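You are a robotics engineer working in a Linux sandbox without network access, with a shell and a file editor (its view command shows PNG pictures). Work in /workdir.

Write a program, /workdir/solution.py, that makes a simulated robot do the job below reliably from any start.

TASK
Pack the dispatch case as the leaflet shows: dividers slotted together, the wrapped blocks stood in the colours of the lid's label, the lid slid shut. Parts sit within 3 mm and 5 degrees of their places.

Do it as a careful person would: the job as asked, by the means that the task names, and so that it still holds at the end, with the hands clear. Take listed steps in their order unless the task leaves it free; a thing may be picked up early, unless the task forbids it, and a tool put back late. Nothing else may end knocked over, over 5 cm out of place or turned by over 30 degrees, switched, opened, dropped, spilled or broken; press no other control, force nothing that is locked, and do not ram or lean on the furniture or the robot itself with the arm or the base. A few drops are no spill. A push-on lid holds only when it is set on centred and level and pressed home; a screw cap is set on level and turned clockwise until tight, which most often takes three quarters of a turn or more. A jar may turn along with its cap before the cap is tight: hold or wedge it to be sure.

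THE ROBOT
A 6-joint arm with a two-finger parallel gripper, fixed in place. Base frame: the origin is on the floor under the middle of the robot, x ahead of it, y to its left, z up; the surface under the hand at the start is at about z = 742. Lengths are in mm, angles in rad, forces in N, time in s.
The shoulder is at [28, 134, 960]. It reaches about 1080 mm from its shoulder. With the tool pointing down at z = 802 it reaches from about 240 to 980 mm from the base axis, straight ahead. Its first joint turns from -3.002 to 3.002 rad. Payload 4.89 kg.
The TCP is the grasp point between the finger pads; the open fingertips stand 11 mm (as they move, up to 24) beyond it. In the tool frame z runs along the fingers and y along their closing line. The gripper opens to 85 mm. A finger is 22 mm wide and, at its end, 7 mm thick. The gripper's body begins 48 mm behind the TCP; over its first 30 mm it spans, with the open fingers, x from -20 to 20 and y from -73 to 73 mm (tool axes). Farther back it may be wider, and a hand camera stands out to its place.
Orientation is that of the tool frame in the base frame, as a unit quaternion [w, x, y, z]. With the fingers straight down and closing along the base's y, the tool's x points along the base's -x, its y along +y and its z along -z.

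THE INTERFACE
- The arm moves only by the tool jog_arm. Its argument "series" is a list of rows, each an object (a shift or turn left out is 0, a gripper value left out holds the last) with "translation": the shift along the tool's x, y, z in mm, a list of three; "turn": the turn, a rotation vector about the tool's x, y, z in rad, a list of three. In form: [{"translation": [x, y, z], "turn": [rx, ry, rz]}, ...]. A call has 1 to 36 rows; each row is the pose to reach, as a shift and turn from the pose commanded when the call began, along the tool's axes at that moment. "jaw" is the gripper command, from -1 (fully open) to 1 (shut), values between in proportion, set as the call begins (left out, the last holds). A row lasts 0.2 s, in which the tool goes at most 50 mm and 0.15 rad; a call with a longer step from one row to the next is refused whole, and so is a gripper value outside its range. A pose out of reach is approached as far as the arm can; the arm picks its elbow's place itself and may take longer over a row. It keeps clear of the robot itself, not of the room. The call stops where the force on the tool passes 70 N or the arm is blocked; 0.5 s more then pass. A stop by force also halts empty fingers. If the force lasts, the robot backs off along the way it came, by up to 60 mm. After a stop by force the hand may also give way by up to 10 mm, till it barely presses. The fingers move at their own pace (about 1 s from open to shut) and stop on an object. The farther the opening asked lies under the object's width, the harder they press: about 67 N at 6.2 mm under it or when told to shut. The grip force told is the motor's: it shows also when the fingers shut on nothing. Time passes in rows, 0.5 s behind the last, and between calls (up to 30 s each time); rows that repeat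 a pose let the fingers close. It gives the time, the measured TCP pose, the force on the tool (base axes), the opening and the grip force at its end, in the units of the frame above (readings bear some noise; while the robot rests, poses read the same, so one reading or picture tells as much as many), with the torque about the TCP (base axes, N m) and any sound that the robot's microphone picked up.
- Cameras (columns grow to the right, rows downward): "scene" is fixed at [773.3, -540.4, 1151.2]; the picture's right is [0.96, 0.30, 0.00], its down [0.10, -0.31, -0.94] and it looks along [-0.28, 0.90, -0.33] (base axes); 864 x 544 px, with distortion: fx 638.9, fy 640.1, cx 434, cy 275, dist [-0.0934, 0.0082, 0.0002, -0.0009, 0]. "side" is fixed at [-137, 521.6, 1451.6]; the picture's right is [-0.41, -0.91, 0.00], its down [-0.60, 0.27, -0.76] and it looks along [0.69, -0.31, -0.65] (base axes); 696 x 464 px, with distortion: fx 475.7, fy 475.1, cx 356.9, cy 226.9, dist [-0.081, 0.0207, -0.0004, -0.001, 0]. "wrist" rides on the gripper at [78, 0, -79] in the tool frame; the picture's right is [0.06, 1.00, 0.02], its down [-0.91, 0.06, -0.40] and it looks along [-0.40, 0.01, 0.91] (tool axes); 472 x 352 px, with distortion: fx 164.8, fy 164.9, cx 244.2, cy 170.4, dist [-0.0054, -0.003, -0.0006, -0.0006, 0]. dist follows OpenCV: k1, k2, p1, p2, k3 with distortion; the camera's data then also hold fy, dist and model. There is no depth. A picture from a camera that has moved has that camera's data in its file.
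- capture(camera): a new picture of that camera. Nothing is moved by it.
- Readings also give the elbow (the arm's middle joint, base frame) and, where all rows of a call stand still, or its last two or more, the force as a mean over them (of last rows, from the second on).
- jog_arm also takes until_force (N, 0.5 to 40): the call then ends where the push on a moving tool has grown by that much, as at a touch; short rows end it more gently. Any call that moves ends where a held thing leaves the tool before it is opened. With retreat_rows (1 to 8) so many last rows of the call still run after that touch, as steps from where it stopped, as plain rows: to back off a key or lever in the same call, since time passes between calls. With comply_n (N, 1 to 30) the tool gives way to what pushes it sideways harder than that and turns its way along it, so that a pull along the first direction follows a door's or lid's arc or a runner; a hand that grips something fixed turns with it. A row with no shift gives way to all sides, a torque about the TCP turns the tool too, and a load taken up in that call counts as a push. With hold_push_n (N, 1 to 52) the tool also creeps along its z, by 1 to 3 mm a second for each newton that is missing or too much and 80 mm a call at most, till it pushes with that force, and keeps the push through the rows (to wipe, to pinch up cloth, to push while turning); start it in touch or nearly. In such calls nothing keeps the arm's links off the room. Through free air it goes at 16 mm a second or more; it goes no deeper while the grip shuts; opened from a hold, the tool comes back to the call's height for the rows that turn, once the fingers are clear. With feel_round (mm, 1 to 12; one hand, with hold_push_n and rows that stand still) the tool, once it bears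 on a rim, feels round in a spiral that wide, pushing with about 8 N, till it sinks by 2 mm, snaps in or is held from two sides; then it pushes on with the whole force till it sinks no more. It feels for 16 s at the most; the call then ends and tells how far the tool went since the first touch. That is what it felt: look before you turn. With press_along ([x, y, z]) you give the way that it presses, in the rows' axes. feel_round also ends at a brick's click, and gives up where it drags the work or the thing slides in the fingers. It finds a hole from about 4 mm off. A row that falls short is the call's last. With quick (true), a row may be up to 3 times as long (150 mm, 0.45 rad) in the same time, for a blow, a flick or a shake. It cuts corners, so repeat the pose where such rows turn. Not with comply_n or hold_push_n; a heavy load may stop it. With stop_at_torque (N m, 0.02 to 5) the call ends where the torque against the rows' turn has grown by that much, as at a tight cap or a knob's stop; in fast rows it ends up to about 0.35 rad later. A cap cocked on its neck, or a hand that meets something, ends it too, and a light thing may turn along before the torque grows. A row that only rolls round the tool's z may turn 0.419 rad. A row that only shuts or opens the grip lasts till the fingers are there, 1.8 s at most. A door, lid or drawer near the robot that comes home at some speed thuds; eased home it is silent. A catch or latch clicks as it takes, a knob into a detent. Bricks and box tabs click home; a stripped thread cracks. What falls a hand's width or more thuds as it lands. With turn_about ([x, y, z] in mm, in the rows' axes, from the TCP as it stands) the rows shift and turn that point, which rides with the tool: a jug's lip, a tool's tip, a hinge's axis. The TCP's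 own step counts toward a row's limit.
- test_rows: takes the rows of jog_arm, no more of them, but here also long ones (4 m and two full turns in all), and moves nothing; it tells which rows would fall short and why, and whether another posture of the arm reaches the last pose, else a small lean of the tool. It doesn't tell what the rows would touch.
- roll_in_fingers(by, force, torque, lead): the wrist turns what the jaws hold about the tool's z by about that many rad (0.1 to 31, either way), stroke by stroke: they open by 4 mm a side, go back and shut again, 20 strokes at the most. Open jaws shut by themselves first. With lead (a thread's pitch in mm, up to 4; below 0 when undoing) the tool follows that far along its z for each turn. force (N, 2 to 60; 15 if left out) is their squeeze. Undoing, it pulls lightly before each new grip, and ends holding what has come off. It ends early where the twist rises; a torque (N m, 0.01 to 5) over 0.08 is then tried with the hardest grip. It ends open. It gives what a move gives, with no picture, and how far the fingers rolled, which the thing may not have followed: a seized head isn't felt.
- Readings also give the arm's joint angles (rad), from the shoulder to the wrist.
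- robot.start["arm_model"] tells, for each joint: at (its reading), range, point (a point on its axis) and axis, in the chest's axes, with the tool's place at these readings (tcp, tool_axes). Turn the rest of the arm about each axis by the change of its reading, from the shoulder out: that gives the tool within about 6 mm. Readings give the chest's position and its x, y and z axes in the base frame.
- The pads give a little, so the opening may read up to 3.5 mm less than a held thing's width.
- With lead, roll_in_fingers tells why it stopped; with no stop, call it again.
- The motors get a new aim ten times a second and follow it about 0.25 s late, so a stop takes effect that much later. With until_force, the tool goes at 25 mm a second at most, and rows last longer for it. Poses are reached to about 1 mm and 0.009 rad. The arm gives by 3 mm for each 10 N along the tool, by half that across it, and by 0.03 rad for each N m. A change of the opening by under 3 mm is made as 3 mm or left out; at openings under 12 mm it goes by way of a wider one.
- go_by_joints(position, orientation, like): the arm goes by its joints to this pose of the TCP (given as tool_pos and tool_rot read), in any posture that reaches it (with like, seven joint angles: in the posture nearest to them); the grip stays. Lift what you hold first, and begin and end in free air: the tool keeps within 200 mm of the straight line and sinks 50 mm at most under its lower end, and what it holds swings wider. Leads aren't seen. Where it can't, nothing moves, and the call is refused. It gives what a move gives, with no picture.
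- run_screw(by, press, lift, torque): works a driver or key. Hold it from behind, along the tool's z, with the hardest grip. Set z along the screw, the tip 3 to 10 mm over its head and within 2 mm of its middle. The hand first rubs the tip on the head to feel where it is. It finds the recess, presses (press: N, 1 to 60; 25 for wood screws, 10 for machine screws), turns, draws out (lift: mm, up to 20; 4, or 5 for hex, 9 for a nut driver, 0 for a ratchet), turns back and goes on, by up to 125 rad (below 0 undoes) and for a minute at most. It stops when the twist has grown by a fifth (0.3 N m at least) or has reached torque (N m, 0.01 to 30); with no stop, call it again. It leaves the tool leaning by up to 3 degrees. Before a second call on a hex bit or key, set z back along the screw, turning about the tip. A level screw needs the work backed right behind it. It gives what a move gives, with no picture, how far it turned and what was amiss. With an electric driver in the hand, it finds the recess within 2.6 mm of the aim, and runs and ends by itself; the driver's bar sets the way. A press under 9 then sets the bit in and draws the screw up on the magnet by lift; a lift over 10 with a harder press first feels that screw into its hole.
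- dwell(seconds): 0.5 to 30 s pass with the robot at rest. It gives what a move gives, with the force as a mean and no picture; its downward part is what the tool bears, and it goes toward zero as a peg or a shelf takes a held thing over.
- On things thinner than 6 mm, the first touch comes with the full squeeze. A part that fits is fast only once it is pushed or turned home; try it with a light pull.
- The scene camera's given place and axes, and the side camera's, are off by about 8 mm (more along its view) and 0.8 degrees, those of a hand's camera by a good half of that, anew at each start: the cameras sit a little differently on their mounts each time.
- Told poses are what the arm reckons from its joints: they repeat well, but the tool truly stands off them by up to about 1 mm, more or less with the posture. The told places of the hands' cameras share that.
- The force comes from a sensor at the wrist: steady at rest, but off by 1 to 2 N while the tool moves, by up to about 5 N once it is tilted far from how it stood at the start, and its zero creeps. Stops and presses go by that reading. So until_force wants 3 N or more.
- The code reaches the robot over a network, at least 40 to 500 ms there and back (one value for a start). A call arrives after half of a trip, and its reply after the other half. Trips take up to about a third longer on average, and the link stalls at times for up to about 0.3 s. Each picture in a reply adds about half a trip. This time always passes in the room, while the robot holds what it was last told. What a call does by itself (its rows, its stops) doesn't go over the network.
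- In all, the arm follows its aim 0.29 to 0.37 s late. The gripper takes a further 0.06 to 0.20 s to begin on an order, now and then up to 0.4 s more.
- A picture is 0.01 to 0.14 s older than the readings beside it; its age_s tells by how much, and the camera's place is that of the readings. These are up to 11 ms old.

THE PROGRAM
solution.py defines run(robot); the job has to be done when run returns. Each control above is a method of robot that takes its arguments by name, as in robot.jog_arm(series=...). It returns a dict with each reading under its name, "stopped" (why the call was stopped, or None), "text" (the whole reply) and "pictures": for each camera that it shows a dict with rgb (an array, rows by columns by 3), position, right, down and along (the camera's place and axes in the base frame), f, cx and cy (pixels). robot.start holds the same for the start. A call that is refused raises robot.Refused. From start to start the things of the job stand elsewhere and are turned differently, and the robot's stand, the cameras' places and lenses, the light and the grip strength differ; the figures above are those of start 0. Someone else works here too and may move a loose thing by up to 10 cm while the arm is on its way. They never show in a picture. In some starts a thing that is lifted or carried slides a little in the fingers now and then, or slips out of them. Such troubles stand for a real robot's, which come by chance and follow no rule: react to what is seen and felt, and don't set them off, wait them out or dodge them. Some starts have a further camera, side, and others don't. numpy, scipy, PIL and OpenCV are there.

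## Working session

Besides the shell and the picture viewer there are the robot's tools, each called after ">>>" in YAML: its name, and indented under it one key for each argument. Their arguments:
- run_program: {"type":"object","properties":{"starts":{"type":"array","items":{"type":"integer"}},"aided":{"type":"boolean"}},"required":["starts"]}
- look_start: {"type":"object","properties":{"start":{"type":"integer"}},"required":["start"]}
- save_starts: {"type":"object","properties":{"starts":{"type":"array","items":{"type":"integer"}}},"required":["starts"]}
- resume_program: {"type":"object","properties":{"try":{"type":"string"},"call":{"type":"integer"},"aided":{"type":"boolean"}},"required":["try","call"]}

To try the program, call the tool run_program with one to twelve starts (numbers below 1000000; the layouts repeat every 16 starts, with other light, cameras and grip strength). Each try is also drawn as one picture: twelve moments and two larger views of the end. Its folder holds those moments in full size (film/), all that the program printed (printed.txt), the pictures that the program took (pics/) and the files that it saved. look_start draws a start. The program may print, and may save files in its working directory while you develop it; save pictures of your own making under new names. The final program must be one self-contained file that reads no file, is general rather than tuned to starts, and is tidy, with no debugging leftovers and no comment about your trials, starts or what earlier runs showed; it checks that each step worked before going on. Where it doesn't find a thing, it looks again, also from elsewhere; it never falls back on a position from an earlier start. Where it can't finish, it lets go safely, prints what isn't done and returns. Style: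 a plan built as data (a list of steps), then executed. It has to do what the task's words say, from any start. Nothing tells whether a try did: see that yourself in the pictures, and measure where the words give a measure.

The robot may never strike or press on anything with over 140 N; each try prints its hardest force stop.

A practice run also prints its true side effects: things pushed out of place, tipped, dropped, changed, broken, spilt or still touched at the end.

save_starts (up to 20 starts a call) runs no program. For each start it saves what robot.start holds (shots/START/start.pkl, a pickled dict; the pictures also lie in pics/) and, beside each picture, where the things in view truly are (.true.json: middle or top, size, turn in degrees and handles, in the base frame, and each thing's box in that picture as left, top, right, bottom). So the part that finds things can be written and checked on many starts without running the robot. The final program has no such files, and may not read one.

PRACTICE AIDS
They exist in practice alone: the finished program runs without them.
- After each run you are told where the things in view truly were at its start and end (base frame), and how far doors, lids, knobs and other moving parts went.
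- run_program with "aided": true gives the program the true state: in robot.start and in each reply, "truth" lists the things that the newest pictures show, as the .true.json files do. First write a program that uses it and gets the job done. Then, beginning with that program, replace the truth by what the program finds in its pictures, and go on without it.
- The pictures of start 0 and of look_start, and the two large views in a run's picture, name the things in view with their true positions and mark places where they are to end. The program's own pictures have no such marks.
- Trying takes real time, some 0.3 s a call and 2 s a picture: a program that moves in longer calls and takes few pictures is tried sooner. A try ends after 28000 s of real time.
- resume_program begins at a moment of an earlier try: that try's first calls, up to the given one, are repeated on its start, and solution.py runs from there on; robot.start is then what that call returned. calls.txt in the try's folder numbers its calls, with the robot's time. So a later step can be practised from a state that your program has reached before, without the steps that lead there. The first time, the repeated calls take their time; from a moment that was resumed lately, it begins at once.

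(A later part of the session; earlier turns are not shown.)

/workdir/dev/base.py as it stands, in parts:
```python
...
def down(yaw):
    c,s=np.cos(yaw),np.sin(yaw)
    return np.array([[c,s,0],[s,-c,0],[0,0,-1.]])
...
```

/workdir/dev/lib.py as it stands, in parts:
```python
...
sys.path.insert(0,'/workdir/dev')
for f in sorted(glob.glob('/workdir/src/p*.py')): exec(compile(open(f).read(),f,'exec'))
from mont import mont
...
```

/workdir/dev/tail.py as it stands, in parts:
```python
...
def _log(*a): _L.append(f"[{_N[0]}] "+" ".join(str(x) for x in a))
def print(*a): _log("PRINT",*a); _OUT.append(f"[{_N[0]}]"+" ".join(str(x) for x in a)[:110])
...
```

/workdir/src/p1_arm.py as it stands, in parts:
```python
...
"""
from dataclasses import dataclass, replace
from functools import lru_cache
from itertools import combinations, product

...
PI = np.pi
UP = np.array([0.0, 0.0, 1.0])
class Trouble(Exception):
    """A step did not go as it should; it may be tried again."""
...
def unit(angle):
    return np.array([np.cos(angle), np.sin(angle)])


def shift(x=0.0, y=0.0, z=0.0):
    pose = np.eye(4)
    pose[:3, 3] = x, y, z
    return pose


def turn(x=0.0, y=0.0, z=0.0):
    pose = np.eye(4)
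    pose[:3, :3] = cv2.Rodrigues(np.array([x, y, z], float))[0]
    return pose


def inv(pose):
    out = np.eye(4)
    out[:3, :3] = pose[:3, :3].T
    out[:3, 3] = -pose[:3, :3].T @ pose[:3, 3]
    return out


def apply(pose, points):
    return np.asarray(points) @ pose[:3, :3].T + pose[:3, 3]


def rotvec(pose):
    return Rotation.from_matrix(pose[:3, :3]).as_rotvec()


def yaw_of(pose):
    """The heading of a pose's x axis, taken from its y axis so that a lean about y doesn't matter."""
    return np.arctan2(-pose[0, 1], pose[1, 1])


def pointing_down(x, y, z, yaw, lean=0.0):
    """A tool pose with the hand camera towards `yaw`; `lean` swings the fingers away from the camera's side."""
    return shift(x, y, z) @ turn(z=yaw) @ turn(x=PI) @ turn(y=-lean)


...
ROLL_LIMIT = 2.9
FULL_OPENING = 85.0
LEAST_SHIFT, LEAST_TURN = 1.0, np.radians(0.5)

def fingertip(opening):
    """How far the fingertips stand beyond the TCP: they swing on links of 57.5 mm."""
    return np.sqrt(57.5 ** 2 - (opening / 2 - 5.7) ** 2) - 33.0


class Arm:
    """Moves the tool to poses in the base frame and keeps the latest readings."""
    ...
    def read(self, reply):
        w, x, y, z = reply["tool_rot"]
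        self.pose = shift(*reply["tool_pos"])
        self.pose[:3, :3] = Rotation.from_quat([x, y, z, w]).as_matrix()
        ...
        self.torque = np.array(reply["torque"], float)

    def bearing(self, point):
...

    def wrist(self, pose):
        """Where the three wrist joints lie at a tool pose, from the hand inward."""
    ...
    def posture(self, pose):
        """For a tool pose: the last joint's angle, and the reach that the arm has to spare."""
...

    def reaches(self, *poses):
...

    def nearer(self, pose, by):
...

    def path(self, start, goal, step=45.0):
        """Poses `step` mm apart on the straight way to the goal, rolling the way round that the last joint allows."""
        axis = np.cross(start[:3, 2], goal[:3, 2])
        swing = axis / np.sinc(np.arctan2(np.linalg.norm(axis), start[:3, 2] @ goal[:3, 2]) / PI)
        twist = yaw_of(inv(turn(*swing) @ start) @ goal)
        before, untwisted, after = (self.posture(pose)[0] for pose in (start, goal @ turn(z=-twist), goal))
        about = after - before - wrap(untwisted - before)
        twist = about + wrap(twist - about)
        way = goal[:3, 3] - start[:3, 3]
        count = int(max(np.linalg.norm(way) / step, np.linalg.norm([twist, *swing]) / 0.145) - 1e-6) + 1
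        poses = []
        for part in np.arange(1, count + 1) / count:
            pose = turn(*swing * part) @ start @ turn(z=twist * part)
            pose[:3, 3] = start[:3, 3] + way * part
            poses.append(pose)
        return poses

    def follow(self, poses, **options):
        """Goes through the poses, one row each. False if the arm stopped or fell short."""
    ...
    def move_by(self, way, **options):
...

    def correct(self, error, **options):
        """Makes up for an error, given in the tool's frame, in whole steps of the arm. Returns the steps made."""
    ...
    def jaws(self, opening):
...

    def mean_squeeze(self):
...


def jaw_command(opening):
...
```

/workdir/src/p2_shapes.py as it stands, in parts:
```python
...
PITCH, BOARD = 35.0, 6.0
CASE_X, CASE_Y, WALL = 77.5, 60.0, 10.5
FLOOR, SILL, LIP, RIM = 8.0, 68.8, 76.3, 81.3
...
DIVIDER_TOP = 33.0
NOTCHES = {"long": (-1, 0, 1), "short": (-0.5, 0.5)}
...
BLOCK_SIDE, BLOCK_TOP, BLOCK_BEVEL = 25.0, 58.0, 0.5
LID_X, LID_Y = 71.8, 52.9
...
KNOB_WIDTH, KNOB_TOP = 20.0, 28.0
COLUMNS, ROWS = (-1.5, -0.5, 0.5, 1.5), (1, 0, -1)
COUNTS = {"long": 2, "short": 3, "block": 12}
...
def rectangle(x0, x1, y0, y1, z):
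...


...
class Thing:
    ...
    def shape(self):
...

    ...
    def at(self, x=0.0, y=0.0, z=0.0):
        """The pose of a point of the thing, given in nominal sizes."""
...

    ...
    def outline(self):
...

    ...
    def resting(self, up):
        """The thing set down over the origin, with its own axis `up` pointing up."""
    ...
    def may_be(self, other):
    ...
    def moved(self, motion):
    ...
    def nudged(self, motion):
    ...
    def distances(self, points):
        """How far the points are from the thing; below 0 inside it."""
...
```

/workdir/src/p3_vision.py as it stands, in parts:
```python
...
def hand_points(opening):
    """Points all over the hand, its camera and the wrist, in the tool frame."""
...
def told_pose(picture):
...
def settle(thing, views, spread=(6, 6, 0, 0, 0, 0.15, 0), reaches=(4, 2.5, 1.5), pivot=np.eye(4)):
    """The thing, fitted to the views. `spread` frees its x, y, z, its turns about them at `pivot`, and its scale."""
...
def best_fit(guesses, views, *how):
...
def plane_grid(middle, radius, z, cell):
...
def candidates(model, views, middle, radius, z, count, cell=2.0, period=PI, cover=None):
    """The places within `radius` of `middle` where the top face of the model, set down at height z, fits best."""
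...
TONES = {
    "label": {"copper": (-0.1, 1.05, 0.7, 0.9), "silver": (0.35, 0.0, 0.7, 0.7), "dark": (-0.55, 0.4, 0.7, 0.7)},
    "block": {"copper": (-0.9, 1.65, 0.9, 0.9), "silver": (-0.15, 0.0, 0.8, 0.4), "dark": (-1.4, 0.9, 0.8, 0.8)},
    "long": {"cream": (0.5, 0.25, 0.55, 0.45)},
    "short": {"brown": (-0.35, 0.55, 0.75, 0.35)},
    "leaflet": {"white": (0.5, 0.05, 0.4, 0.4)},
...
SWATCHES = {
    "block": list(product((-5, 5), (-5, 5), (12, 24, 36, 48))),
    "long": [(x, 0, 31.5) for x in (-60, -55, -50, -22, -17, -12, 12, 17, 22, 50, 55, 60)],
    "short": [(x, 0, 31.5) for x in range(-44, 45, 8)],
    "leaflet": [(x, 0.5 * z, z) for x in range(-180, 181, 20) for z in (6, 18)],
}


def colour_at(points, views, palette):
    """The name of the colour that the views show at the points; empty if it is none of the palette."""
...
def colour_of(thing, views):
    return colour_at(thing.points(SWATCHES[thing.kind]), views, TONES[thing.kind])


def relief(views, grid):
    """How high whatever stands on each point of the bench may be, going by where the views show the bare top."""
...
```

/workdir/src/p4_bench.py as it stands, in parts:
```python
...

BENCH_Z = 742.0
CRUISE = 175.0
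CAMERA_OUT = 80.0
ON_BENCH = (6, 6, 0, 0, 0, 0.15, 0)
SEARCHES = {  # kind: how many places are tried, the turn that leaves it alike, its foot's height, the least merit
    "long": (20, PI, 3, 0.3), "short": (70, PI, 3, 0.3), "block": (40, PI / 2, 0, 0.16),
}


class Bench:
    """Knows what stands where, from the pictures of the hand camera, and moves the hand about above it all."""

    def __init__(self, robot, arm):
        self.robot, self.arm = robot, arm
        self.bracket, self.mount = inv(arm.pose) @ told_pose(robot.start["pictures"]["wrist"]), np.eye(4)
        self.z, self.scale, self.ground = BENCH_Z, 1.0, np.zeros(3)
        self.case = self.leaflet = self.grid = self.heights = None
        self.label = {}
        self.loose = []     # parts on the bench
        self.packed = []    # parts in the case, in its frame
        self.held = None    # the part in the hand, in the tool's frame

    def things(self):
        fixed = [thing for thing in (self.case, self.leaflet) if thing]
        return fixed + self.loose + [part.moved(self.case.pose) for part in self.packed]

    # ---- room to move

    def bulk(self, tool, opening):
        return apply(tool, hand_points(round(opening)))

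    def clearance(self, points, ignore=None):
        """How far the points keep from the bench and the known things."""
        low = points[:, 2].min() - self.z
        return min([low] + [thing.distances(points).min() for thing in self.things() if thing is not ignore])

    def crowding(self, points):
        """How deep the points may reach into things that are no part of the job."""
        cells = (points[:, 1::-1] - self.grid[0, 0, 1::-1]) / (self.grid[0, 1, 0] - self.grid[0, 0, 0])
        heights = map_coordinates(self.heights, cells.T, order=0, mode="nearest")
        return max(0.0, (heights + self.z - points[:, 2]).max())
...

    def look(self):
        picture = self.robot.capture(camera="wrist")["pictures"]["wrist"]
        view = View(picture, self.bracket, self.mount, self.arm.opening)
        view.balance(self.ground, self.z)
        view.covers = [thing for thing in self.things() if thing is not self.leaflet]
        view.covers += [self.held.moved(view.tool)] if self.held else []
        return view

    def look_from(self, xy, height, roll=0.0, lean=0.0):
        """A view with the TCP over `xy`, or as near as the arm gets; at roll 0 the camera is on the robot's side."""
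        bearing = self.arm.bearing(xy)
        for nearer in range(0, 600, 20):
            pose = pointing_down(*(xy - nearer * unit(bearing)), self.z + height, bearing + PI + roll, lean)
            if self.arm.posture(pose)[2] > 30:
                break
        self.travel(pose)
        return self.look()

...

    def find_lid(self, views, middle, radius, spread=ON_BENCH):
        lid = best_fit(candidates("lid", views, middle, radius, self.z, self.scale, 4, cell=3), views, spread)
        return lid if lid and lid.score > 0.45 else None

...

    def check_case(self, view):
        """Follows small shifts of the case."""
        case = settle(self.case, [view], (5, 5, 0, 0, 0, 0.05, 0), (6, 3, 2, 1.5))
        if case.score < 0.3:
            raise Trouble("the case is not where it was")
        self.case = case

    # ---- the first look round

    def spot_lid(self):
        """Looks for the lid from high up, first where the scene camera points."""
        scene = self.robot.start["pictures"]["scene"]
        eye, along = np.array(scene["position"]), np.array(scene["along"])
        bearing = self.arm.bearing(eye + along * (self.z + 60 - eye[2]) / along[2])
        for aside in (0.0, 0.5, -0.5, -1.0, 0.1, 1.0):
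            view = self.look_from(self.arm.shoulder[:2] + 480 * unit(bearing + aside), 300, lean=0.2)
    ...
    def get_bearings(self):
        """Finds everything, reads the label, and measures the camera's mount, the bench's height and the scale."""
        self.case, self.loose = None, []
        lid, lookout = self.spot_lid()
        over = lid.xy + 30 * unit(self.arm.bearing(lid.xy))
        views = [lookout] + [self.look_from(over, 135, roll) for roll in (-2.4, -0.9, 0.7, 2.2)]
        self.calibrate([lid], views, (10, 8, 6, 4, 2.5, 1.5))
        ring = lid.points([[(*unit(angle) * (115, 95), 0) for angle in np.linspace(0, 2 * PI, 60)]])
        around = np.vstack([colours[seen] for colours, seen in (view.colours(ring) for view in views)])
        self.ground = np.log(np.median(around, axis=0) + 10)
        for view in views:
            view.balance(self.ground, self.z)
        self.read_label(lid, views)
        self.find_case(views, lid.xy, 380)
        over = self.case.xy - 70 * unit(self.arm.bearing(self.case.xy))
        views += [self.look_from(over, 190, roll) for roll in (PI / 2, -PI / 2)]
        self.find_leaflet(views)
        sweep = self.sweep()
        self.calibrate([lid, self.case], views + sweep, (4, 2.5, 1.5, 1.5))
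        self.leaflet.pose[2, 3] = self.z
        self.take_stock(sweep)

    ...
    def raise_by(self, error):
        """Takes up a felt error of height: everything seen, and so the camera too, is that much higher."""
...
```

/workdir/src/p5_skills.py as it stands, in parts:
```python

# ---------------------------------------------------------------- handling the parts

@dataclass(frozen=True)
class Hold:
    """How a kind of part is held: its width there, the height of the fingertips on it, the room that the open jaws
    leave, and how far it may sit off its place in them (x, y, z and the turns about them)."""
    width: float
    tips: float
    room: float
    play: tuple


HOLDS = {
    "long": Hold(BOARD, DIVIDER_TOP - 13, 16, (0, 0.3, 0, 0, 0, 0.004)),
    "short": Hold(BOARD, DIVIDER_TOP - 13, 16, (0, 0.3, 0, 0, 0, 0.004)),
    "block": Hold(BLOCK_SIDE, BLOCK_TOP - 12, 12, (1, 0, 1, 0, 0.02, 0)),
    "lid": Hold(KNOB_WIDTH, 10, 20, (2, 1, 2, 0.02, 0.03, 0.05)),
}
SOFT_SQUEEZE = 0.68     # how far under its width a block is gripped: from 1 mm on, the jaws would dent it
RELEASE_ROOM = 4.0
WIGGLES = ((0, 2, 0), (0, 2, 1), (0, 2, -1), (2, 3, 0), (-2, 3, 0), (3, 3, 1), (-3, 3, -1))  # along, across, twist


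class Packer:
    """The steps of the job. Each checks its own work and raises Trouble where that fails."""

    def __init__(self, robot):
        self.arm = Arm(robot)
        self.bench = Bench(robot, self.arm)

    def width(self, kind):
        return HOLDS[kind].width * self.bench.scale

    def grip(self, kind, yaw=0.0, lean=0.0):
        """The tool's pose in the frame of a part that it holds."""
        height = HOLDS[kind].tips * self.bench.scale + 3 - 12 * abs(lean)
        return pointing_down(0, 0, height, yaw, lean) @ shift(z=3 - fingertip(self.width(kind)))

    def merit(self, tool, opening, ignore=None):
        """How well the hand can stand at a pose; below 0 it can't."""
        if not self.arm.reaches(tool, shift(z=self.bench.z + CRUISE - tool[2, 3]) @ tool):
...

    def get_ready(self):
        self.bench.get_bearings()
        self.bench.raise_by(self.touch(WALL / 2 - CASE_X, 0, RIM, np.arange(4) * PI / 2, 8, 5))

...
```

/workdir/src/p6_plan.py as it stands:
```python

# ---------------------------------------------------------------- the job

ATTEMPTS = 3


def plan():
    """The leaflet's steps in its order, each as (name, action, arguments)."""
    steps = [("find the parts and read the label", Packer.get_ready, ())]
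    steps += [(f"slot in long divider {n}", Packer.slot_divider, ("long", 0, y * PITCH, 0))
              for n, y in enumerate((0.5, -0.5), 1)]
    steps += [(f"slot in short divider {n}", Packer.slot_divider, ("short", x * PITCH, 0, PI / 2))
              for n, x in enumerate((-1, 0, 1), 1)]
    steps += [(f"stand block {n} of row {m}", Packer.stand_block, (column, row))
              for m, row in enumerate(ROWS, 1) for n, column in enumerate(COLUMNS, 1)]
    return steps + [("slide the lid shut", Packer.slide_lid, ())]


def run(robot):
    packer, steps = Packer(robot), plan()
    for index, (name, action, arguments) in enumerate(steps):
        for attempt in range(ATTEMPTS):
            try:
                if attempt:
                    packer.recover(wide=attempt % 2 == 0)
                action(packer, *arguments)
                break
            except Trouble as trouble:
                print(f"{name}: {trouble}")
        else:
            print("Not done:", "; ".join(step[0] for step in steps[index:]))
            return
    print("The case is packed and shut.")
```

```bash
cd /workdir && cat > dev/ed.py <<'E'
def sub(path, old, new):
    s=open(path).read(); assert s.count(old)==1,(path,old,s.count(old)); open(path,'w').write(s.replace(old,new))
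def between(path, a, b, new):
    s=open(path).read(); i=s.index(a); j=s.index(b,i) if b else len(s); open(path,'w').write(s[:i]+new+s[j:])
P1,P2,P3,P4,P5,P6=['/workdir/src/'+n for n in 'p1_arm.py p2_shapes.py p3_vision.py p4_bench.py p5_skills.py p6_plan.py'.split()]
TAIL='/workdir/dev/tail.py'
E
cd dev && python3 - <<'E'
from ed import *
sub(P1,'''    def path(self, start''','''    def within_reach(self, pose, spare=5):
        """The pose, drawn towards the shoulder as far as is needed to leave that much reach to spare."""
        for _ in range(150):
            if self.posture(pose)[1] < spare:
                pose = self.nearer(pose, 5)
        return pose

    def path(self, start''')
sub(P1,'''def pointing_down(''','''def up_axis(pose):
    """The one of a pose's own six axis directions that points most upward."""
    return np.sign(pose[2, :3]) * (np.arange(3) == np.abs(pose[2, :3]).argmax())


def pointing_down(''')
sub(P1,'FULL_OPENING = 85.0\n','FULL_OPENING, FINGER_HALF = 85.0, 11.0\n')
sub(P3,'''    "leaflet": [(x, 0.5 * z, z) for x in range(-180, 181, 20) for z in (6, 18)],
}
''','''    "leaflet": [(x, 0.5 * z, z) for x in range(-180, 181, 20) for z in (6, 18)],
}
FACE_SWATCH = list(product((-44, -26, -9, 9, 26, 44), (0,), (8, 16, 25)))
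''')
sub(P3,'''    return colour_at(thing.points(SWATCHES[thing.kind]), views, TONES[thing.kind])''',
'''    swatch = FACE_SWATCH if thing.fallen and thing.kind in NOTCHES else SWATCHES[thing.kind]
    return colour_at(thing.points(swatch), views, TONES[thing.kind])''')

between(P4,'BENCH_Z = 742.0','    def look(self):','''BENCH_Z = 742.0
CRUISE = 175.0
CAMERA_OUT = 80.0
JOINT_BALL = np.array([60 * np.divide(way, np.linalg.norm(way)) for way in product((-1, 0, 1), repeat=3) if any(way)])
ON_BENCH, ANY_WAY = (6, 6, 0, 0, 0, 0.15, 0), (5, 5, 5, 0.15, 0.15, 0.15, 0)
SEARCHES = {  # kind: how many places are tried, the turn that leaves it alike, its foot's heights, the least merit
    "long": (20, PI, (0, 4), 0.3), "short": (50, PI, (0, 4), 0.3), "block": (40, PI / 2, (0,), 0.16),
}
LEDGES = (0, 7, 15, 37, 58, 69, 81)     # the heights at which a dropped part may lie


class Bench:
    """Knows what stands where, from the pictures of the hand camera, and moves the hand about above it all."""

    def __init__(self, robot, arm):
        self.robot, self.arm = robot, arm
        self.bracket, self.mount = inv(arm.pose) @ told_pose(robot.start["pictures"]["wrist"]), np.eye(4)
        self.z, self.scale, self.ground = BENCH_Z, 1.0, np.zeros(3)
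        self.case = self.leaflet = self.grid = self.heights = None
        self.label = {}
        self.loose = []         # parts on the bench
        self.packed = []        # parts in the case, in its frame
        self.held = None        # the part in the hand, in the tool's frame
        self.doubtful = []      # what seemed a part from afar, but not from near by
        self.missing = set()    # the kinds of which a part may have fallen over

    def model(self, kind):
        return Thing(kind, np.eye(4), self.scale)

    def things(self):
        fixed = [thing for thing in (self.case, self.leaflet) if thing]
        return fixed + self.loose + [part.moved(self.case.pose) for part in self.packed]

    # ---- room to move

    def bulk(self, tool, opening):
        """Points all over the hand and the wrist joints."""
        joints = self.arm.wrist(tool)[:, None] + JOINT_BALL
        return np.vstack([apply(tool, hand_points(round(opening))), *joints])

    def load(self, tool):
        """Points all over the hand as it is now and what it holds."""
        points = self.bulk(tool, self.arm.opening)
        return np.vstack([points, self.held.moved(tool).outline()]) if self.held else points

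    def clearance(self, points, ignore=None):
        """How far the points keep from the known things."""
        return min(thing.distances(points).min() for thing in self.things() if thing is not ignore)

    def crowding(self, points):
        """How deep the points may reach into things that are no part of the job."""
        cells = (points[:, 1::-1] - self.grid[0, 0, 1::-1]) / (self.grid[0, 1, 0] - self.grid[0, 0, 0])
        heights = map_coordinates(self.heights, cells.T, order=0, mode="nearest")
        return max(0.0, (heights - np.abs(points[:, 2] - self.z)).max())

    def free_spots(self, radius, count=10):
        """Places of the bare bench, well within reach, that leave the most room round a part of that radius."""
        cells = self.grid.reshape(-1, 3)
        room = cv2.distanceTransform(np.uint8(self.heights == 0), cv2.DIST_L2, 5).ravel() * 5
        room = np.min([room] + [thing.distances(cells + 4 * UP) for thing in self.things()], axis=0)
        cost = np.linalg.norm(cells[:, :2] - self.arm.aim[:2, 3], axis=1) - 15 * np.minimum(room - radius, 45)
        cost += 20 * np.maximum(0, np.abs(np.linalg.norm(cells[:, :2] - self.arm.shoulder[:2], axis=1) - 650) - 190)
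        spots = []
        for _ in range(count):
            spots.append(cells[cost.argmin()])
            cost[np.linalg.norm(cells - spots[-1], axis=1) < 30] = np.inf
        return spots

    def cruise(self, *tools):
        """The height of the TCP at which the hand, turned as in any of these poses, passes over everything."""
        hang = max(tool[2, 3] - self.load(tool)[:, 2].min() for tool in tools)
        top = max([self.z + RIM] + [part.outline()[:, 2].max() for part in self.loose])
        return max(self.z + CRUISE, top + hang + 20)

    def rise(self):
        for _ in range(2):
            lack = self.cruise(self.arm.aim) - self.arm.aim[2, 3]
            if lack > 1:
                self.arm.move(self.arm.within_reach(shift(z=lack) @ self.arm.aim), step=25)

    def passable(self, tool):
        return self.arm.posture(tool)[1] > 3 and not (self.leaflet and self.leaflet.distances(self.load(tool)[::5]).min() < 20)

    def travel(self, goal, **options):
        """Goes up, across and down to the goal, keeping in front of the leaflet."""
        arm = self.arm
        level = self.cruise(arm.aim, *arm.path(arm.aim, goal))
        start, over = (arm.within_reach(shift(z=max(0.0, level - pose[2, 3])) @ pose) for pose in (arm.aim, goal))
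        for back in range(0, 160, 30):
            corners = [start, arm.nearer(start, back), arm.nearer(over, back), over]
            if all(map(self.passable, arm.path(*corners[1:3]))):
                break
        across = [pose for a, b in zip(corners, corners[1:]) for pose in arm.path(a, b)]
        if not arm.follow(arm.path(arm.aim, start, 25) + across + arm.path(over, goal, 25) + [goal], **options):
            raise Trouble("the arm was stopped on its way")

    # ---- looking

''')
between(P4,'''        bearing = self.arm.bearing(xy)
        for nearer''','        return self.look()','''        pose = pointing_down(*xy, self.z + height, self.arm.bearing(xy) + PI + roll, lean)
        if self.held:
            pose[2, 3] = max(pose[2, 3], self.cruise(pose))
        self.travel(self.arm.within_reach(pose, 30))
''')
between(P4,'    def find_lid(','    # ---- the first look round','''    def find_lid(self, views, middle, radius, spread=ON_BENCH, height=0):
        lid = best_fit(candidates(self.model("lid"), views, middle, radius, self.z + height, 4, cell=3), views, spread)
        return lid if lid and lid.score > 0.45 else None

    def find_case(self, views, middle, radius):
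        guesses = candidates(self.model("case"), views, middle, radius, self.z, 3, cell=3, period=2 * PI)
        case = best_fit([guess.nudged(turn(z=flip)) for guess in guesses for flip in (0, PI)], views)
        if not case or case.score < 0.4:
            raise Trouble("the case is not to be seen")
        self.case = case
        for view in views:
            view.covers = [cover for cover in view.covers if cover.kind != "case"] + [case]

    def find_leaflet(self, views):
        away = unit(self.arm.bearing(self.case.xy))
        feet = candidates(Thing("leaflet", np.eye(4)), views, self.case.xy + 120 * away, 220, self.z, 30, 4, cover=self.case)
        feet = [foot.nudged(turn(z=PI * (foot.pose[:2, 1] @ away < 0))) for foot in feet]
        feet = [foot for foot in feet if colour_of(foot, views) and (foot.xy - self.case.xy) @ foot.pose[:2, 1] > 55]
        guesses = [replace(foot.nudged(shift(x=along)), scale=scale)
                   for foot in feet[:3] for along, scale in ((0, 1.0), (-25, 0.92), (25, 0.92))]
        leaflet = best_fit(guesses, views, (30, 5, 0, 0, 0, 0.03, 0.1), (16, 10, 6, 3, 1.5))
        if not leaflet or leaflet.score < 0.35:
            raise Trouble("the leaflet is not to be seen")
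        self.leaflet = leaflet

    def find_standing(self, kind, views):
        """Adds the parts of a kind that stand on the bench or in the rack, the surest first."""
        count, period, feet, least = SEARCHES[kind]
        found = []
        for foot in feet:
            for guess in candidates(self.model(kind), views, self.case.xy, 560, self.z + foot, count, period=period):
                if colour_of(guess, views):
                    part = self.refit(guess, views)
                    found.append(replace(part, score=part.score * guess.score, colour=colour_of(part, views)))
        for part in sorted(found, key=lambda part: -part.score):
            if part.score > least and part.colour and self.clearance(part.points(SWATCHES[kind])) > 8:
                self.loose.append(replace(part, score=part.score / (1 + sum(map(part.may_be, self.doubtful)))))

    def find_fallen(self, kind, views):
        """Adds a part of the kind that lies on its side, if a closer look bears one out."""
        model = self.model(kind).resting((0, 1, 0))
        guesses = [guess for height in LEDGES
                   for guess in candidates(model, views, self.case.xy, 480, self.z + height, 8, 2.5, 2 * PI)]
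        guesses = [settle(guess, views, ANY_WAY, pivot=model.middle) for guess in guesses if colour_of(guess, views)]
        for _ in range(3):
            guesses = [guess for guess in guesses if guess.score > 0.3 and not any(map(guess.may_be, self.loose))]
            if not guesses:
                return
            guess = max(guesses, key=lambda guess: guess.score)
            middle = (guess.pose @ guess.middle)[:2, 3]
            near = [self.look_from(middle, 150, roll) for roll in (-2.3, -0.8, 0.8, 2.3)]
            flipped = guess.nudged(model.middle @ turn(x=PI) @ inv(model.middle))
            part = best_fit([guess, flipped], near, ANY_WAY, (5, 3, 2, 1.5), model.middle)
            level = model.moved(shift(*middle, self.z) @ turn(z=yaw_of(part.pose @ inv(model.pose))))
            level = self.refit(level, near)
            part = level if level.score > part.score - 0.05 else part
            if part.score > 0.6 and colour_of(part, near):
                return self.loose.append(replace(part, colour=colour_of(part, near)))
            guesses = [other for other in guesses if not other.may_be(guess)]

    @staticmethod
    def refit(part, views):
        """The part, fitted to the views without tilting it."""
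        if part.kind in NOTCHES and not part.fallen:
            return best_fit([part.nudged(shift(x=x)) for x in (0, -5, 5)], views, (4, 4, 1.5, 0, 0, 0.1, 0))
        return settle(part, views, pivot=inv(part.pose) @ shift(*(part.pose @ part.middle)[:3, 3]))

    def take_stock(self, views):
        """Finds the case and all loose parts anew, and how high everything else on the bench stands."""
        self.find_case(views, self.case.xy, 150)
        self.leaflet = settle(self.leaflet, views, (10, 10, 0, 0, 0, 0.05, 0.02), (10, 6, 3, 1.5))
        lids = (self.find_lid(views, self.case.xy, 450, ANY_WAY if height else ON_BENCH, height) for height in LEDGES)
        lid = next(filter(None, lids), None)
        fallen = [self.refit(part, views) for part in self.loose if part.fallen]
        self.loose = ([lid] if lid else []) + [part for part in fallen if part.score > 0.5]
        for kind, count in COUNTS.items():
            if sum(part.kind == kind for part in self.packed) < count:
                if kind in self.missing:
                    self.find_fallen(kind, views)
                self.find_standing(kind, views)
        self.missing.clear()
        self.grid = plane_grid(self.case.xy, 620, self.z, 5)
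        heights, cells = relief(views, self.grid), self.grid.reshape(-1, 3) + 4 * UP
        for thing in self.things():
            heights[thing.distances(cells).reshape(heights.shape) < 12] = 0
        self.heights = cv2.dilate(heights, np.ones((3, 3), np.uint8))

    def survey(self, wide=False):
        self.loose = [part for part in self.loose if part.fallen]
        self.take_stock(self.sweep(wide))

    def check_case(self, view):
        """Follows small shifts of the case."""
        case = settle(self.case, [view], (5, 5, 0, 0, 0, 0.05, 0), (6, 3, 2, 1.5))
        if case.score < 0.6:
            raise Trouble("the case is not where it was")
        self.case = case

''')

open(P5,'w').write('''

# ---------------------------------------------------------------- handling the parts

@dataclass(frozen=True)
class Hold:
    """How a kind of thing is held."""
    width: float            # between the pads
    tips: float             # the height of the fingertips on it
    room: float             # how much wider the jaws open
    sure: float             # the least share of its edges that a close look must bear out
    play: tuple = ()        # how far it may sit off in the fingers: x, y, z and the turns about them
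    depths: tuple = ()      # how far the fingers' corners reach along its x, y and z when it has fallen over


DIVIDER_HOLD = Hold(BOARD, DIVIDER_TOP - 13, 16, 0.6, (0, 0.3, 0, 0, 0, 0.004), (30, 5.2, 21))
HOLDS = {
    "long": DIVIDER_HOLD,
    "short": DIVIDER_HOLD,
    "block": Hold(BLOCK_SIDE, BLOCK_TOP - 12, 12, 0.36, (1, 0, 1, 0, 0.02, 0), (19, 19, 42)),
    "lid": Hold(KNOB_WIDTH, 10, 20, 0.6, (2, 1, 2, 0.02, 0.03, 0.05)),
    "case": Hold(WALL, RIM - 10, 12, 0.6),
}
FALLEN_PLAY = (1, 0.3, 1, 0, 0.04, 0.004)
SOFT_SQUEEZE = 0.68     # how far under its width a block is gripped: from 1 mm on, the jaws would dent it
RELEASE_ROOM = 4.0
HOVER = 55.0
LEANS = (0.0, 0.25, -0.25, 0.45, -0.45, 0.65, -0.65, 0.85, -0.85)


@dataclass
class Grip:
    pose: np.ndarray        # of the tool, in the frame of the part
    width: float
    lean: float = 0.0
    up: tuple = (0, 0, 1)   # the part's axis that points up when it is set down from this grip


class Hand:
    """Takes parts from the bench, however they lie, and sets them down."""

    def __init__(self, bench):
        self.bench, self.arm = bench, bench.arm
        self.grip = None

    # ---- choosing a grip

    def upright_grip(self, kind, yaw=0.0, lean=0.0, x=0.0):
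        scale = self.bench.scale
        width, height = HOLDS[kind].width * scale, HOLDS[kind].tips * scale + 3 - 12 * abs(lean)
        return Grip(pointing_down(x * scale, 0, height, yaw, lean) @ shift(z=3 - fingertip(width)), width, abs(lean))

    def grips(self, part):
        """The ways to take a part. One that has fallen over is taken aslant, to be turned up by a quarter turn:
        a block onto its foot, a flat divider onto its end, and from there onto its foot."""
        up = up_axis(part.pose)
        if up[2]:
            return [self.upright_grip(part.kind, lean=lean) for lean in LEANS if up[2] > 0]
        flat = part.kind in NOTCHES and up[1]
        next_up = np.array((1, 0, 0) if flat else (0, 0, 1))
        width = (DIVIDER_TOP if flat else HOLDS[part.kind].width) * part.scale
        corner = (up + next_up) * (np.ptp(part.shape.boxes[0], axis=0) / 2 * part.scale - HOLDS[part.kind].depths)
        grips = []
        for lean, side in product((0.62, 0.79, 0.95), (1, -1)):
            y, z = side * np.cross(up, next_up), -np.cos(lean) * up - np.sin(lean) * next_up
            tips = part.middle @ shift(*corner + FINGER_HALF * (np.sin(lean) * up + np.cos(lean) * next_up))
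            tips[:3, :3] = np.column_stack([np.cross(y, z), y, z])
            pose = tips @ shift(z=-fingertip(width))
            if self.headroom(part.resting(next_up).pose @ pose, width) > 0:
                grips.append(Grip(pose, width, 1 + abs(lean - 0.79), tuple(next_up)))
        return grips

    @staticmethod
    def headroom(tool, opening):
        """The height of the hand's lowest point, less a margin that grows away from the fingertips."""
        points = hand_points(round(opening))
        return (apply(tool, points)[:, 2] - 0.1 * np.maximum(0, -points[:, 2])).min()

    def merit(self, tool, opening, ignore=None):
        """How well the hand can stand at a pose; below 0 it can't."""
        bench = self.bench
        if not self.arm.reaches(tool, shift(z=HOVER + 15) @ tool) or self.headroom(tool, opening) < bench.z:
            return -100.0
        points = bench.bulk(tool, opening)
        room = bench.clearance(points, ignore) - 1.3
        drawbacks = bench.crowding(points) / 40 + 0.1 * self.arm.posture(tool)[0] ** 2
        return min(room, 4.0) / (1 + drawbacks) if room > 0 else room

    def best_grip(self, parts):
        """The best of the least slanted grips that there is room for, as (part, its twin, grip), or None."""
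        options = [(part, twin, grip) for part in parts for twin in part.twins() for grip in self.grips(twin)]
        for _, group in groupby(sorted(options, key=lambda option: option[2].lean), lambda option: option[2].lean):
            group = list(group)
            merits = [self.merit(twin.pose @ grip.pose, grip.width + HOLDS[part.kind].room, part) * (1 + part.score)
                      for part, twin, grip in group]
            if max(merits) > 0:
                return group[np.argmax(merits)]
        return None

    # ---- taking and letting go

    def inspect(self, part, grip):
        """Looks at a part closely from two sides, ending above the grip, and corrects its place and colour."""
        bench, opening = self.bench, grip.width + HOLDS[part.kind].room
        hovers = [shift(z=HOVER) @ part.pose @ grip.pose]
        aside = max((hovers[0] @ turn(z=roll) for roll in (PI / 2, -PI / 2)), key=lambda tool: self.merit(tool, opening))
        if self.merit(aside, opening) > 0:
            hovers.insert(0, aside)
        views = []
        for hover in hovers:
            bench.travel(hover, jaw=jaw_command(opening))
            views.append(bench.look())
        seen = bench.refit(part, views)
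        _log("seen", part.kind, (inv(part.pose) @ seen.pose)[:3, 3], round(seen.score, 2))
        if seen.score < HOLDS[part.kind].sure:
            bench.doubtful.append(part)
            raise Trouble("the part is not where it was")
        part.pose, part.colour = seen.pose, part.colour and colour_of(seen, views)

    def holding(self):
        held = self.bench.held
        if held and held.kind == "block":
            return self.arm.mean_squeeze() > 0.35
        return bool(held) and self.arm.squeeze > 5 and abs(self.arm.opening + 1 - self.grip.width) < 3.2

    def close_on(self, kind, width):
        """Shuts the jaws on a part. A block is first squared up, then pinched till a light grip takes."""
        arm = self.arm
        if kind != "block":
            return arm.jaws(width - 3 if width > 30 else 0)
        arm.jaws(width - 0.2)
        for enough in np.linspace(1.4, 0.6, 6):
            arm.jaws(width + RELEASE_ROOM)
            arm.jaws(width - SOFT_SQUEEZE)
            if arm.squeeze > enough and arm.mean_squeeze() > enough - 0.2:
                break

    def grasp(self, part, grip):
        """Goes down from above the grip and closes on the part."""
        bench, arm = self.bench, self.arm
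        goal = part.pose @ grip.pose
        if not (arm.move(shift(z=24) @ goal, step=15, rest=1) and arm.move(goal, step=4, until_force=6)):
            raise Trouble("the fingers met something on the way down")
        off = inv(goal) @ arm.pose
        self.close_on(part.kind, grip.width)
        self.grip, bench.loose = grip, [other for other in bench.loose if other is not part]
        bench.held = replace(part, pose=inv(grip.pose @ shift(x=off[0, 3], z=off[2, 3]) @ turn(y=rotvec(off)[1])))
        if not self.holding():
            self.let_go()
            raise Trouble("the fingers didn't close on the part")

    def lift(self):
        self.arm.move_by(20 * UP, step=7)
        if not self.holding():
            raise Trouble("the part has slipped out of the fingers")

    def release_opening(self):
        return max(13.0, self.grip.width + RELEASE_ROOM)

    def let_go(self, wider=0.0):
        self.arm.jaws(self.release_opening() + wider)
        self.bench.held = None

    def check_held(self, view):
        """The held part as the view shows it in the fingers."""
        held = self.bench.held
        if not self.holding():
            raise Trouble("the part has slipped out of the fingers")
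        play = FALLEN_PLAY if held.fallen else HOLDS[held.kind].play
        pads = inv(held.pose) @ shift(z=fingertip(self.arm.opening) - 6)
        seen = settle(held.moved(view.tool), [view], (*play, 0), (6, 4, 2.5, 1.5), pads)
        return seen.moved(inv(view.tool))

    def set_down(self):
        """Stands the held part on a free place of the bench, and returns it."""
        bench, arm, held = self.bench, self.arm, self.bench.held
        model = held.resting(self.grip.up)
        spots = bench.free_spots(np.linalg.norm(model.outline()[:, :2], axis=1).max())

        def merit(place):
            room = bench.clearance(place.outline()) - 10 * bench.crowding(place.outline()) - 10
            return min(room, self.merit(place.pose @ inv(held.pose), self.release_opening() + 6))

        places = [model.moved(shift(*spot) @ turn(z=yaw)) for spot in spots for yaw in np.arange(8) * PI / 4]
        merits = np.array([merit(place) for place in places]) * np.linspace(1, 0.7, len(places))
        places = [places[k] for k in np.argsort(-merits) if merits[k] > 0]
        if not places:
            raise Trouble("there is no room to set the part down")
        place = next((place for place in places if self.best_grip([place])), places[0])
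        bench.travel(shift(z=HOVER + 10) @ place.pose @ inv(held.pose))
        goal = place.pose @ inv(self.check_held(bench.look()).pose)
        near = shift(z=7) @ goal
        arm.move(shift(z=HOVER + 7) @ goal)
        arm.follow(arm.path(arm.aim, near, 5) + arm.path(near, shift(z=-1) @ goal, 1), until_force=4)
        if arm.pose[2, 3] > near[2, 3]:
            raise Trouble("the part met something on the way down")
        self.let_go(wider=6)
        arm.move_by(40 * UP, step=8)
        bench.loose.append(place)
        return place

    def fetch(self, kind, colour, wanted):
        """Takes one of the `wanted` likeliest parts of a kind and colour, upright and with the hand upright.

        A part that can only be taken aslant is first set down elsewhere, and so is a neighbour that is in the way.
        """
        bench = self.bench
        for _ in range(8):
            parts = [part for part in bench.loose if (part.kind, part.colour) == (kind, colour)]
            parts = sorted(parts, key=lambda part: -part.score - part.fallen)[:wanted]
            if not parts:
                bench.missing.add(kind)
                raise Trouble("no such part is to be seen")
            choice = self.best_grip([part for part in parts if part.fallen]) or self.best_grip(parts)
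            neighbours = [other for other in bench.loose
                          if other is not parts[0] and other.distances(parts[0].outline()).min() < 45]
            neighbours.sort(key=lambda other: other.distances(parts[0].outline()).min())
            choice = choice or next(filter(None, (self.best_grip([other]) for other in neighbours)), None)
            if not choice:
                break
            part, twin, grip = choice
            part.pose, expected = twin.pose, part.colour
            self.inspect(part, grip)
            if part.colour == expected:
                self.grasp(part, grip)
                self.lift()
                if part in parts and not grip.lean:
                    return
                self.set_down()
        raise Trouble("the hand can't get at the part")


# ---------------------------------------------------------------- packing the case

WIGGLES = ((0, 2, 0), (0, 2, 1), (0, 2, -1), (2, 3, 0), (-2, 3, 0), (3, 3, 1), (-3, 3, -1))  # along, across, twist
QUARTERS = np.arange(4) * PI / 2


class Packer:
    """The steps of the job and their checks. A step raises Trouble where it can't go on."""

    def __init__(self, robot):
        self.arm = Arm(robot)
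        self.bench = Bench(robot, self.arm)
        self.hand = Hand(self.bench)
        self.seen_in_cell = False

    def place(self, x, y, z=FLOOR, yaw=0.0):
        """A pose in the case's frame, given in nominal sizes."""
        return shift(*np.multiply((x, y, z), self.bench.scale)) @ turn(z=yaw)

    def touch(self, x, y, z, yaws, margin, force):
        """Sets the shut fingers down on a point of the case. Returns how much higher than `z` they met it."""
        bench, arm = self.bench, self.arm

        def tool(yaw, above):
            return bench.case.at(x, y, z) @ pointing_down(0, 0, fingertip(0) + above, yaw)

        yaw = max(yaws, key=lambda yaw: self.hand.merit(tool(yaw, 5), 0))
        bench.travel(tool(yaw, RIM - z + 20), jaw=1.0)
        bench.check_case(bench.look())
        arm.move(tool(yaw, RIM - z + margin + 4), step=15)
        near, beyond = tool(yaw, margin), tool(yaw, -margin - 4)
        free = arm.follow(arm.path(arm.aim, near, 5) + arm.path(near, beyond, 1), until_force=force)
        error = arm.pose[2, 3] - tool(yaw, 0)[2, 3]
        arm.move_by((RIM - z + 15 - error) * UP, step=15)
        return -np.inf if free else error

    def get_ready(self):
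        self.bench.get_bearings()
        error = self.touch(WALL / 2 - CASE_X, 0, RIM, QUARTERS, 8, 5)
        if abs(error) > 10:
            raise Trouble("the rim of the case is not where it seemed to be")
        self.bench.raise_by(error)

    # ---- bringing a part to its place

    def line_up(self, place):
        """Brings the held part to a pose in the case's frame, going by pictures that show both."""
        bench = self.bench
        for _ in range(4):
            view = bench.look()
            bench.check_case(view)
            seen = self.hand.check_held(view)
            held = bench.held if seen.kind == "block" else seen     # a block shows badly against the dark case
            error = inv(view.tool) @ bench.case.pose @ place @ inv(held.pose)
            _log("error", error[:3, 3], rotvec(error) * 1000)
            if self.arm.correct(error, step=4, rest=2, until_force=6) <= 1:
                return

    def hold_over(self, place, above):
        """Lines the held part up `above` its place, turned so that the hand has most room.

        Returns from how far above the place the part has to be let go, as the hand doesn't fit deep into the case.
        """
        bench = self.bench

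        def tool(yaw, height):
            return bench.case.pose @ shift(z=height) @ place @ turn(z=yaw) @ inv(bench.held.pose)

        for drop in np.arange(1, 45, 1.5):
            merit, yaw = max((self.hand.merit(tool(yaw, drop), self.hand.release_opening()), yaw)
                             for yaw in np.arange(0, 2 * PI, SEARCHES[bench.held.kind][1]))
            if merit > 0:
                bench.travel(tool(yaw, above + 10))
                self.line_up(shift(z=above) @ place @ turn(z=yaw))
                return drop
        raise Trouble("the hand has no room at the case")

    # ---- dividers

    def work_down(self, goal, free):
        """Lowers the held divider to the goal. Where it bears on an edge, it is wiggled there till it sinks in."""
        arm = self.arm
        for _ in range(5):
            pose = goal
            if not arm.move(goal, step=2.5, rest=2, until_force=8):
                pose = shift(z=max(0, round(arm.pose[2, 3] - goal[2, 3] - 2))) @ goal
                arm.move(pose, step=2, rest=2)
            for along, across, twist in WIGGLES:
                if arm.force[2] - free < 2:
                    break
                print("wiggle", along, across, twist, round(arm.force[2] - free, 1))
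                sweep = [0, 0.5, 1, 0.5, 0, -0.5, -1, -0.5, 0]
                arm.follow([pose @ shift(along, across * k) @ turn(z=twist * LEAST_TURN) for k in sweep] + [pose] * 3)
            if arm.force[2] - free >= 2 or not self.hand.holding():
                return False
            if pose[2, 3] - goal[2, 3] < 0.5:
                return True
        return False

    def slot_divider(self, kind, x, y, yaw):
        bench, arm = self.bench, self.arm
        if not bench.held:
            self.hand.fetch(kind, next(iter(TONES[kind])), COUNTS[kind] - sum(part.kind == kind for part in bench.packed))
        rim, sill = (np.array([RIM, SILL]) - FLOOR) * bench.scale
        drop = self.hold_over(self.place(x, y, yaw=yaw), rim + 7)
        start, free = arm.aim, arm.force[2]
        goals = [shift(z=round(height - rim - 7)) @ start for height in (rim - 3, sill - 3, drop)]
        if not all(self.work_down(goal, free) for goal in goals) and arm.pose[2, 3] > goals[-1][2, 3] + 8:
            arm.move(start, step=5, until_force=10)
            raise Trouble("the divider doesn't go in")
        self.hand.let_go()
        arm.move(start, step=12)

    def divider_is_seated(self, kind, x, y, yaw):
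        """Presses the divider home with the fingertips and feels its height."""
        for force in (8, 20):
            proud = self.touch(x, y, FLOOR + DIVIDER_TOP, (yaw, yaw + PI), 4, force)
            print(kind, "proud", round(proud, 1))
            if not 2 < proud < 20:
                break
        if abs(proud) <= 2:
            self.bench.packed.append(Thing(kind, self.place(x, y, yaw=yaw), self.bench.scale))
        return abs(proud) <= 2

    # ---- blocks

    def stand_block(self, column, row):
        bench, arm = self.bench, self.arm
        colour = bench.label[column, row]
        if not bench.held:
            wanted = list(bench.label.values()).count(colour) - sum(part.colour == colour for part in bench.packed)
            self.hand.fetch("block", colour, wanted)
        above = (RIM - FLOOR) * bench.scale + 4
        drop = self.hold_over(self.place(column * PITCH, row * PITCH), above)
        start = arm.aim
        arm.move_by((drop - above) * UP, step=3, until_force=5)
        if start[2, 3] - arm.pose[2, 3] < above - drop - 6 or self.hand.check_held(bench.look()).score < 0.26:
            arm.move(start, step=10)
            raise Trouble("the block doesn't go in")
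        self.hand.let_go()
        self.seen_in_cell = True
        arm.move(shift(z=8) @ start, step=12, rest=1)

    def block_is_in(self, column, row):
        """Looks at the cell: from three sides, unless the block was just seen going in."""
        bench = self.bench
        sure, self.seen_in_cell = self.seen_in_cell, False
        block = Thing("block", self.place(column * PITCH, row * PITCH), bench.scale, colour=bench.label[column, row])
        cell = block.moved(bench.case.pose).xy
        views = [bench.look()] if sure else [bench.look_from(cell, 150, roll) for roll in (-1.6, 0, 1.6)]
        bench.check_case(views[-1])
        seen = settle(block.moved(bench.case.pose), views, (2, 2, 0, 0, 0, 0.1, 0))
        off = np.abs((inv(bench.case.pose @ block.pose) @ seen.pose)[:2, 3]).max()
        _log("block in", round(seen.score, 2), round(off, 1))
        if seen.score > 0.25 if sure else seen.score > 0.42 and off < 3:
            bench.packed.append(block)
        return block in bench.packed

    # ---- the lid

    def lid_places(self):
        """The lid's poses in the case's frame: just before its grooves, and shut."""
        height = (SILL + LIP - BOARD) / 2
        return self.place(CASE_X + LID_X + 4, 0, height), self.place(WALL - CASE_X + LID_X, 0, height)

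    def sliding_merit(self, yaw):
        """How well the lid can be slid in with the hand turned by `yaw` on its knob; below 0 it can't."""
        bench, grip = self.bench, self.hand.upright_grip("lid", yaw)
        entry, shut = (bench.case.pose @ place for place in self.lid_places())
        room = bench.clearance(bench.model("lid").moved(entry).outline(), bench.case) - 8
        return room if room < 0 else min(self.hand.merit(pose @ grip.pose, 30) for pose in (entry, shift(z=3) @ shut))

    def lid_has_room(self):
        return any(self.sliding_merit(yaw) > 0 for yaw in QUARTERS)

    def roomier_place(self):
        """The nearest pose to which the case can be drawn so that the lid has room to spare."""
        bench, case = self.bench, self.bench.case
        sides = [point for z in (0, 30, 60) for edge in rectangle(-CASE_X, CASE_X, -CASE_Y, CASE_Y, z)
                 for point in np.linspace(*edge, 16)]

        def passes(x, y, yaw):
            points = case.nudged(shift(x, y) @ turn(z=yaw)).points(sides)
            return bench.clearance(points, bench.case) > 4 and not bench.crowding(points)

        moves = np.array(list(product(range(-140, 141, 20), range(-140, 141, 20), (0, -0.2, 0.2, -0.4, 0.4))))
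        try:
            for move in sorted(moves, key=lambda move: np.linalg.norm(move * (1, 1, 80))):
                bench.case = case.nudged(shift(*0.85 * move[:2]) @ turn(z=0.85 * move[2]))
                if self.lid_has_room() and all(passes(*move * part) for part in (1, 0.7, 0.4)):
                    return case.pose @ shift(*move[:2]) @ turn(z=move[2])
        finally:
            bench.case = case
        raise Trouble("there is no room for the lid")

    def make_room(self):
        """Where the lid couldn't enter, draws the case a little way over the bench by its end wall."""
        bench, hand = self.bench, self.hand
        if self.lid_has_room():
            return
        bench.survey()
        if self.lid_has_room():
            return
        goal = self.roomier_place()
        grips = [hand.upright_grip("case", yaw, x=WALL / 2 - CASE_X) for yaw in (PI / 2, -PI / 2)]
        grip = max(grips, key=lambda grip: min(hand.merit(pose @ grip.pose, 25, bench.case) for pose in (bench.case.pose, goal)))
        hand.inspect(bench.case, grip)
        hand.grasp(bench.case, grip)
        self.arm.move(goal @ grip.pose, step=3, rest=1, until_force=20)
        hand.let_go(wider=6)
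        bench.case.pose = bench.case.pose @ level_part(inv(bench.case.pose) @ self.arm.pose @ inv(grip.pose))
        self.arm.move_by(30 * UP, step=10)
        bench.find_case([bench.look_from(bench.case.xy, CRUISE, roll) for roll in (-1, 1)], bench.case.xy, 60)

    def take_lid(self):
        """Takes the lid by its knob. It is lifted unless it already lies in its grooves; returns whether it does."""
        bench, hand = self.bench, self.hand
        lid = next((part for part in bench.loose if part.kind == "lid"), None)
        if not lid:
            raise Trouble("the lid is not to be seen")
        entered = np.abs((inv(bench.case.pose @ self.lid_places()[1]) @ lid.pose)[1:3, 3]).max() < 4

        def merit(twin, yaw):
            at_knob = hand.merit(twin.pose @ hand.upright_grip("lid", yaw).pose, 40, lid)
            return min(at_knob, self.sliding_merit(yaw)) * (2 - np.cos(yaw))

        twins = [twin for twin in lid.twins() if not entered or twin.pose[:3, 0] @ bench.case.pose[:3, 0] > 0]
        twin, yaw = max(product(twins, QUARTERS), key=lambda option: merit(*option))
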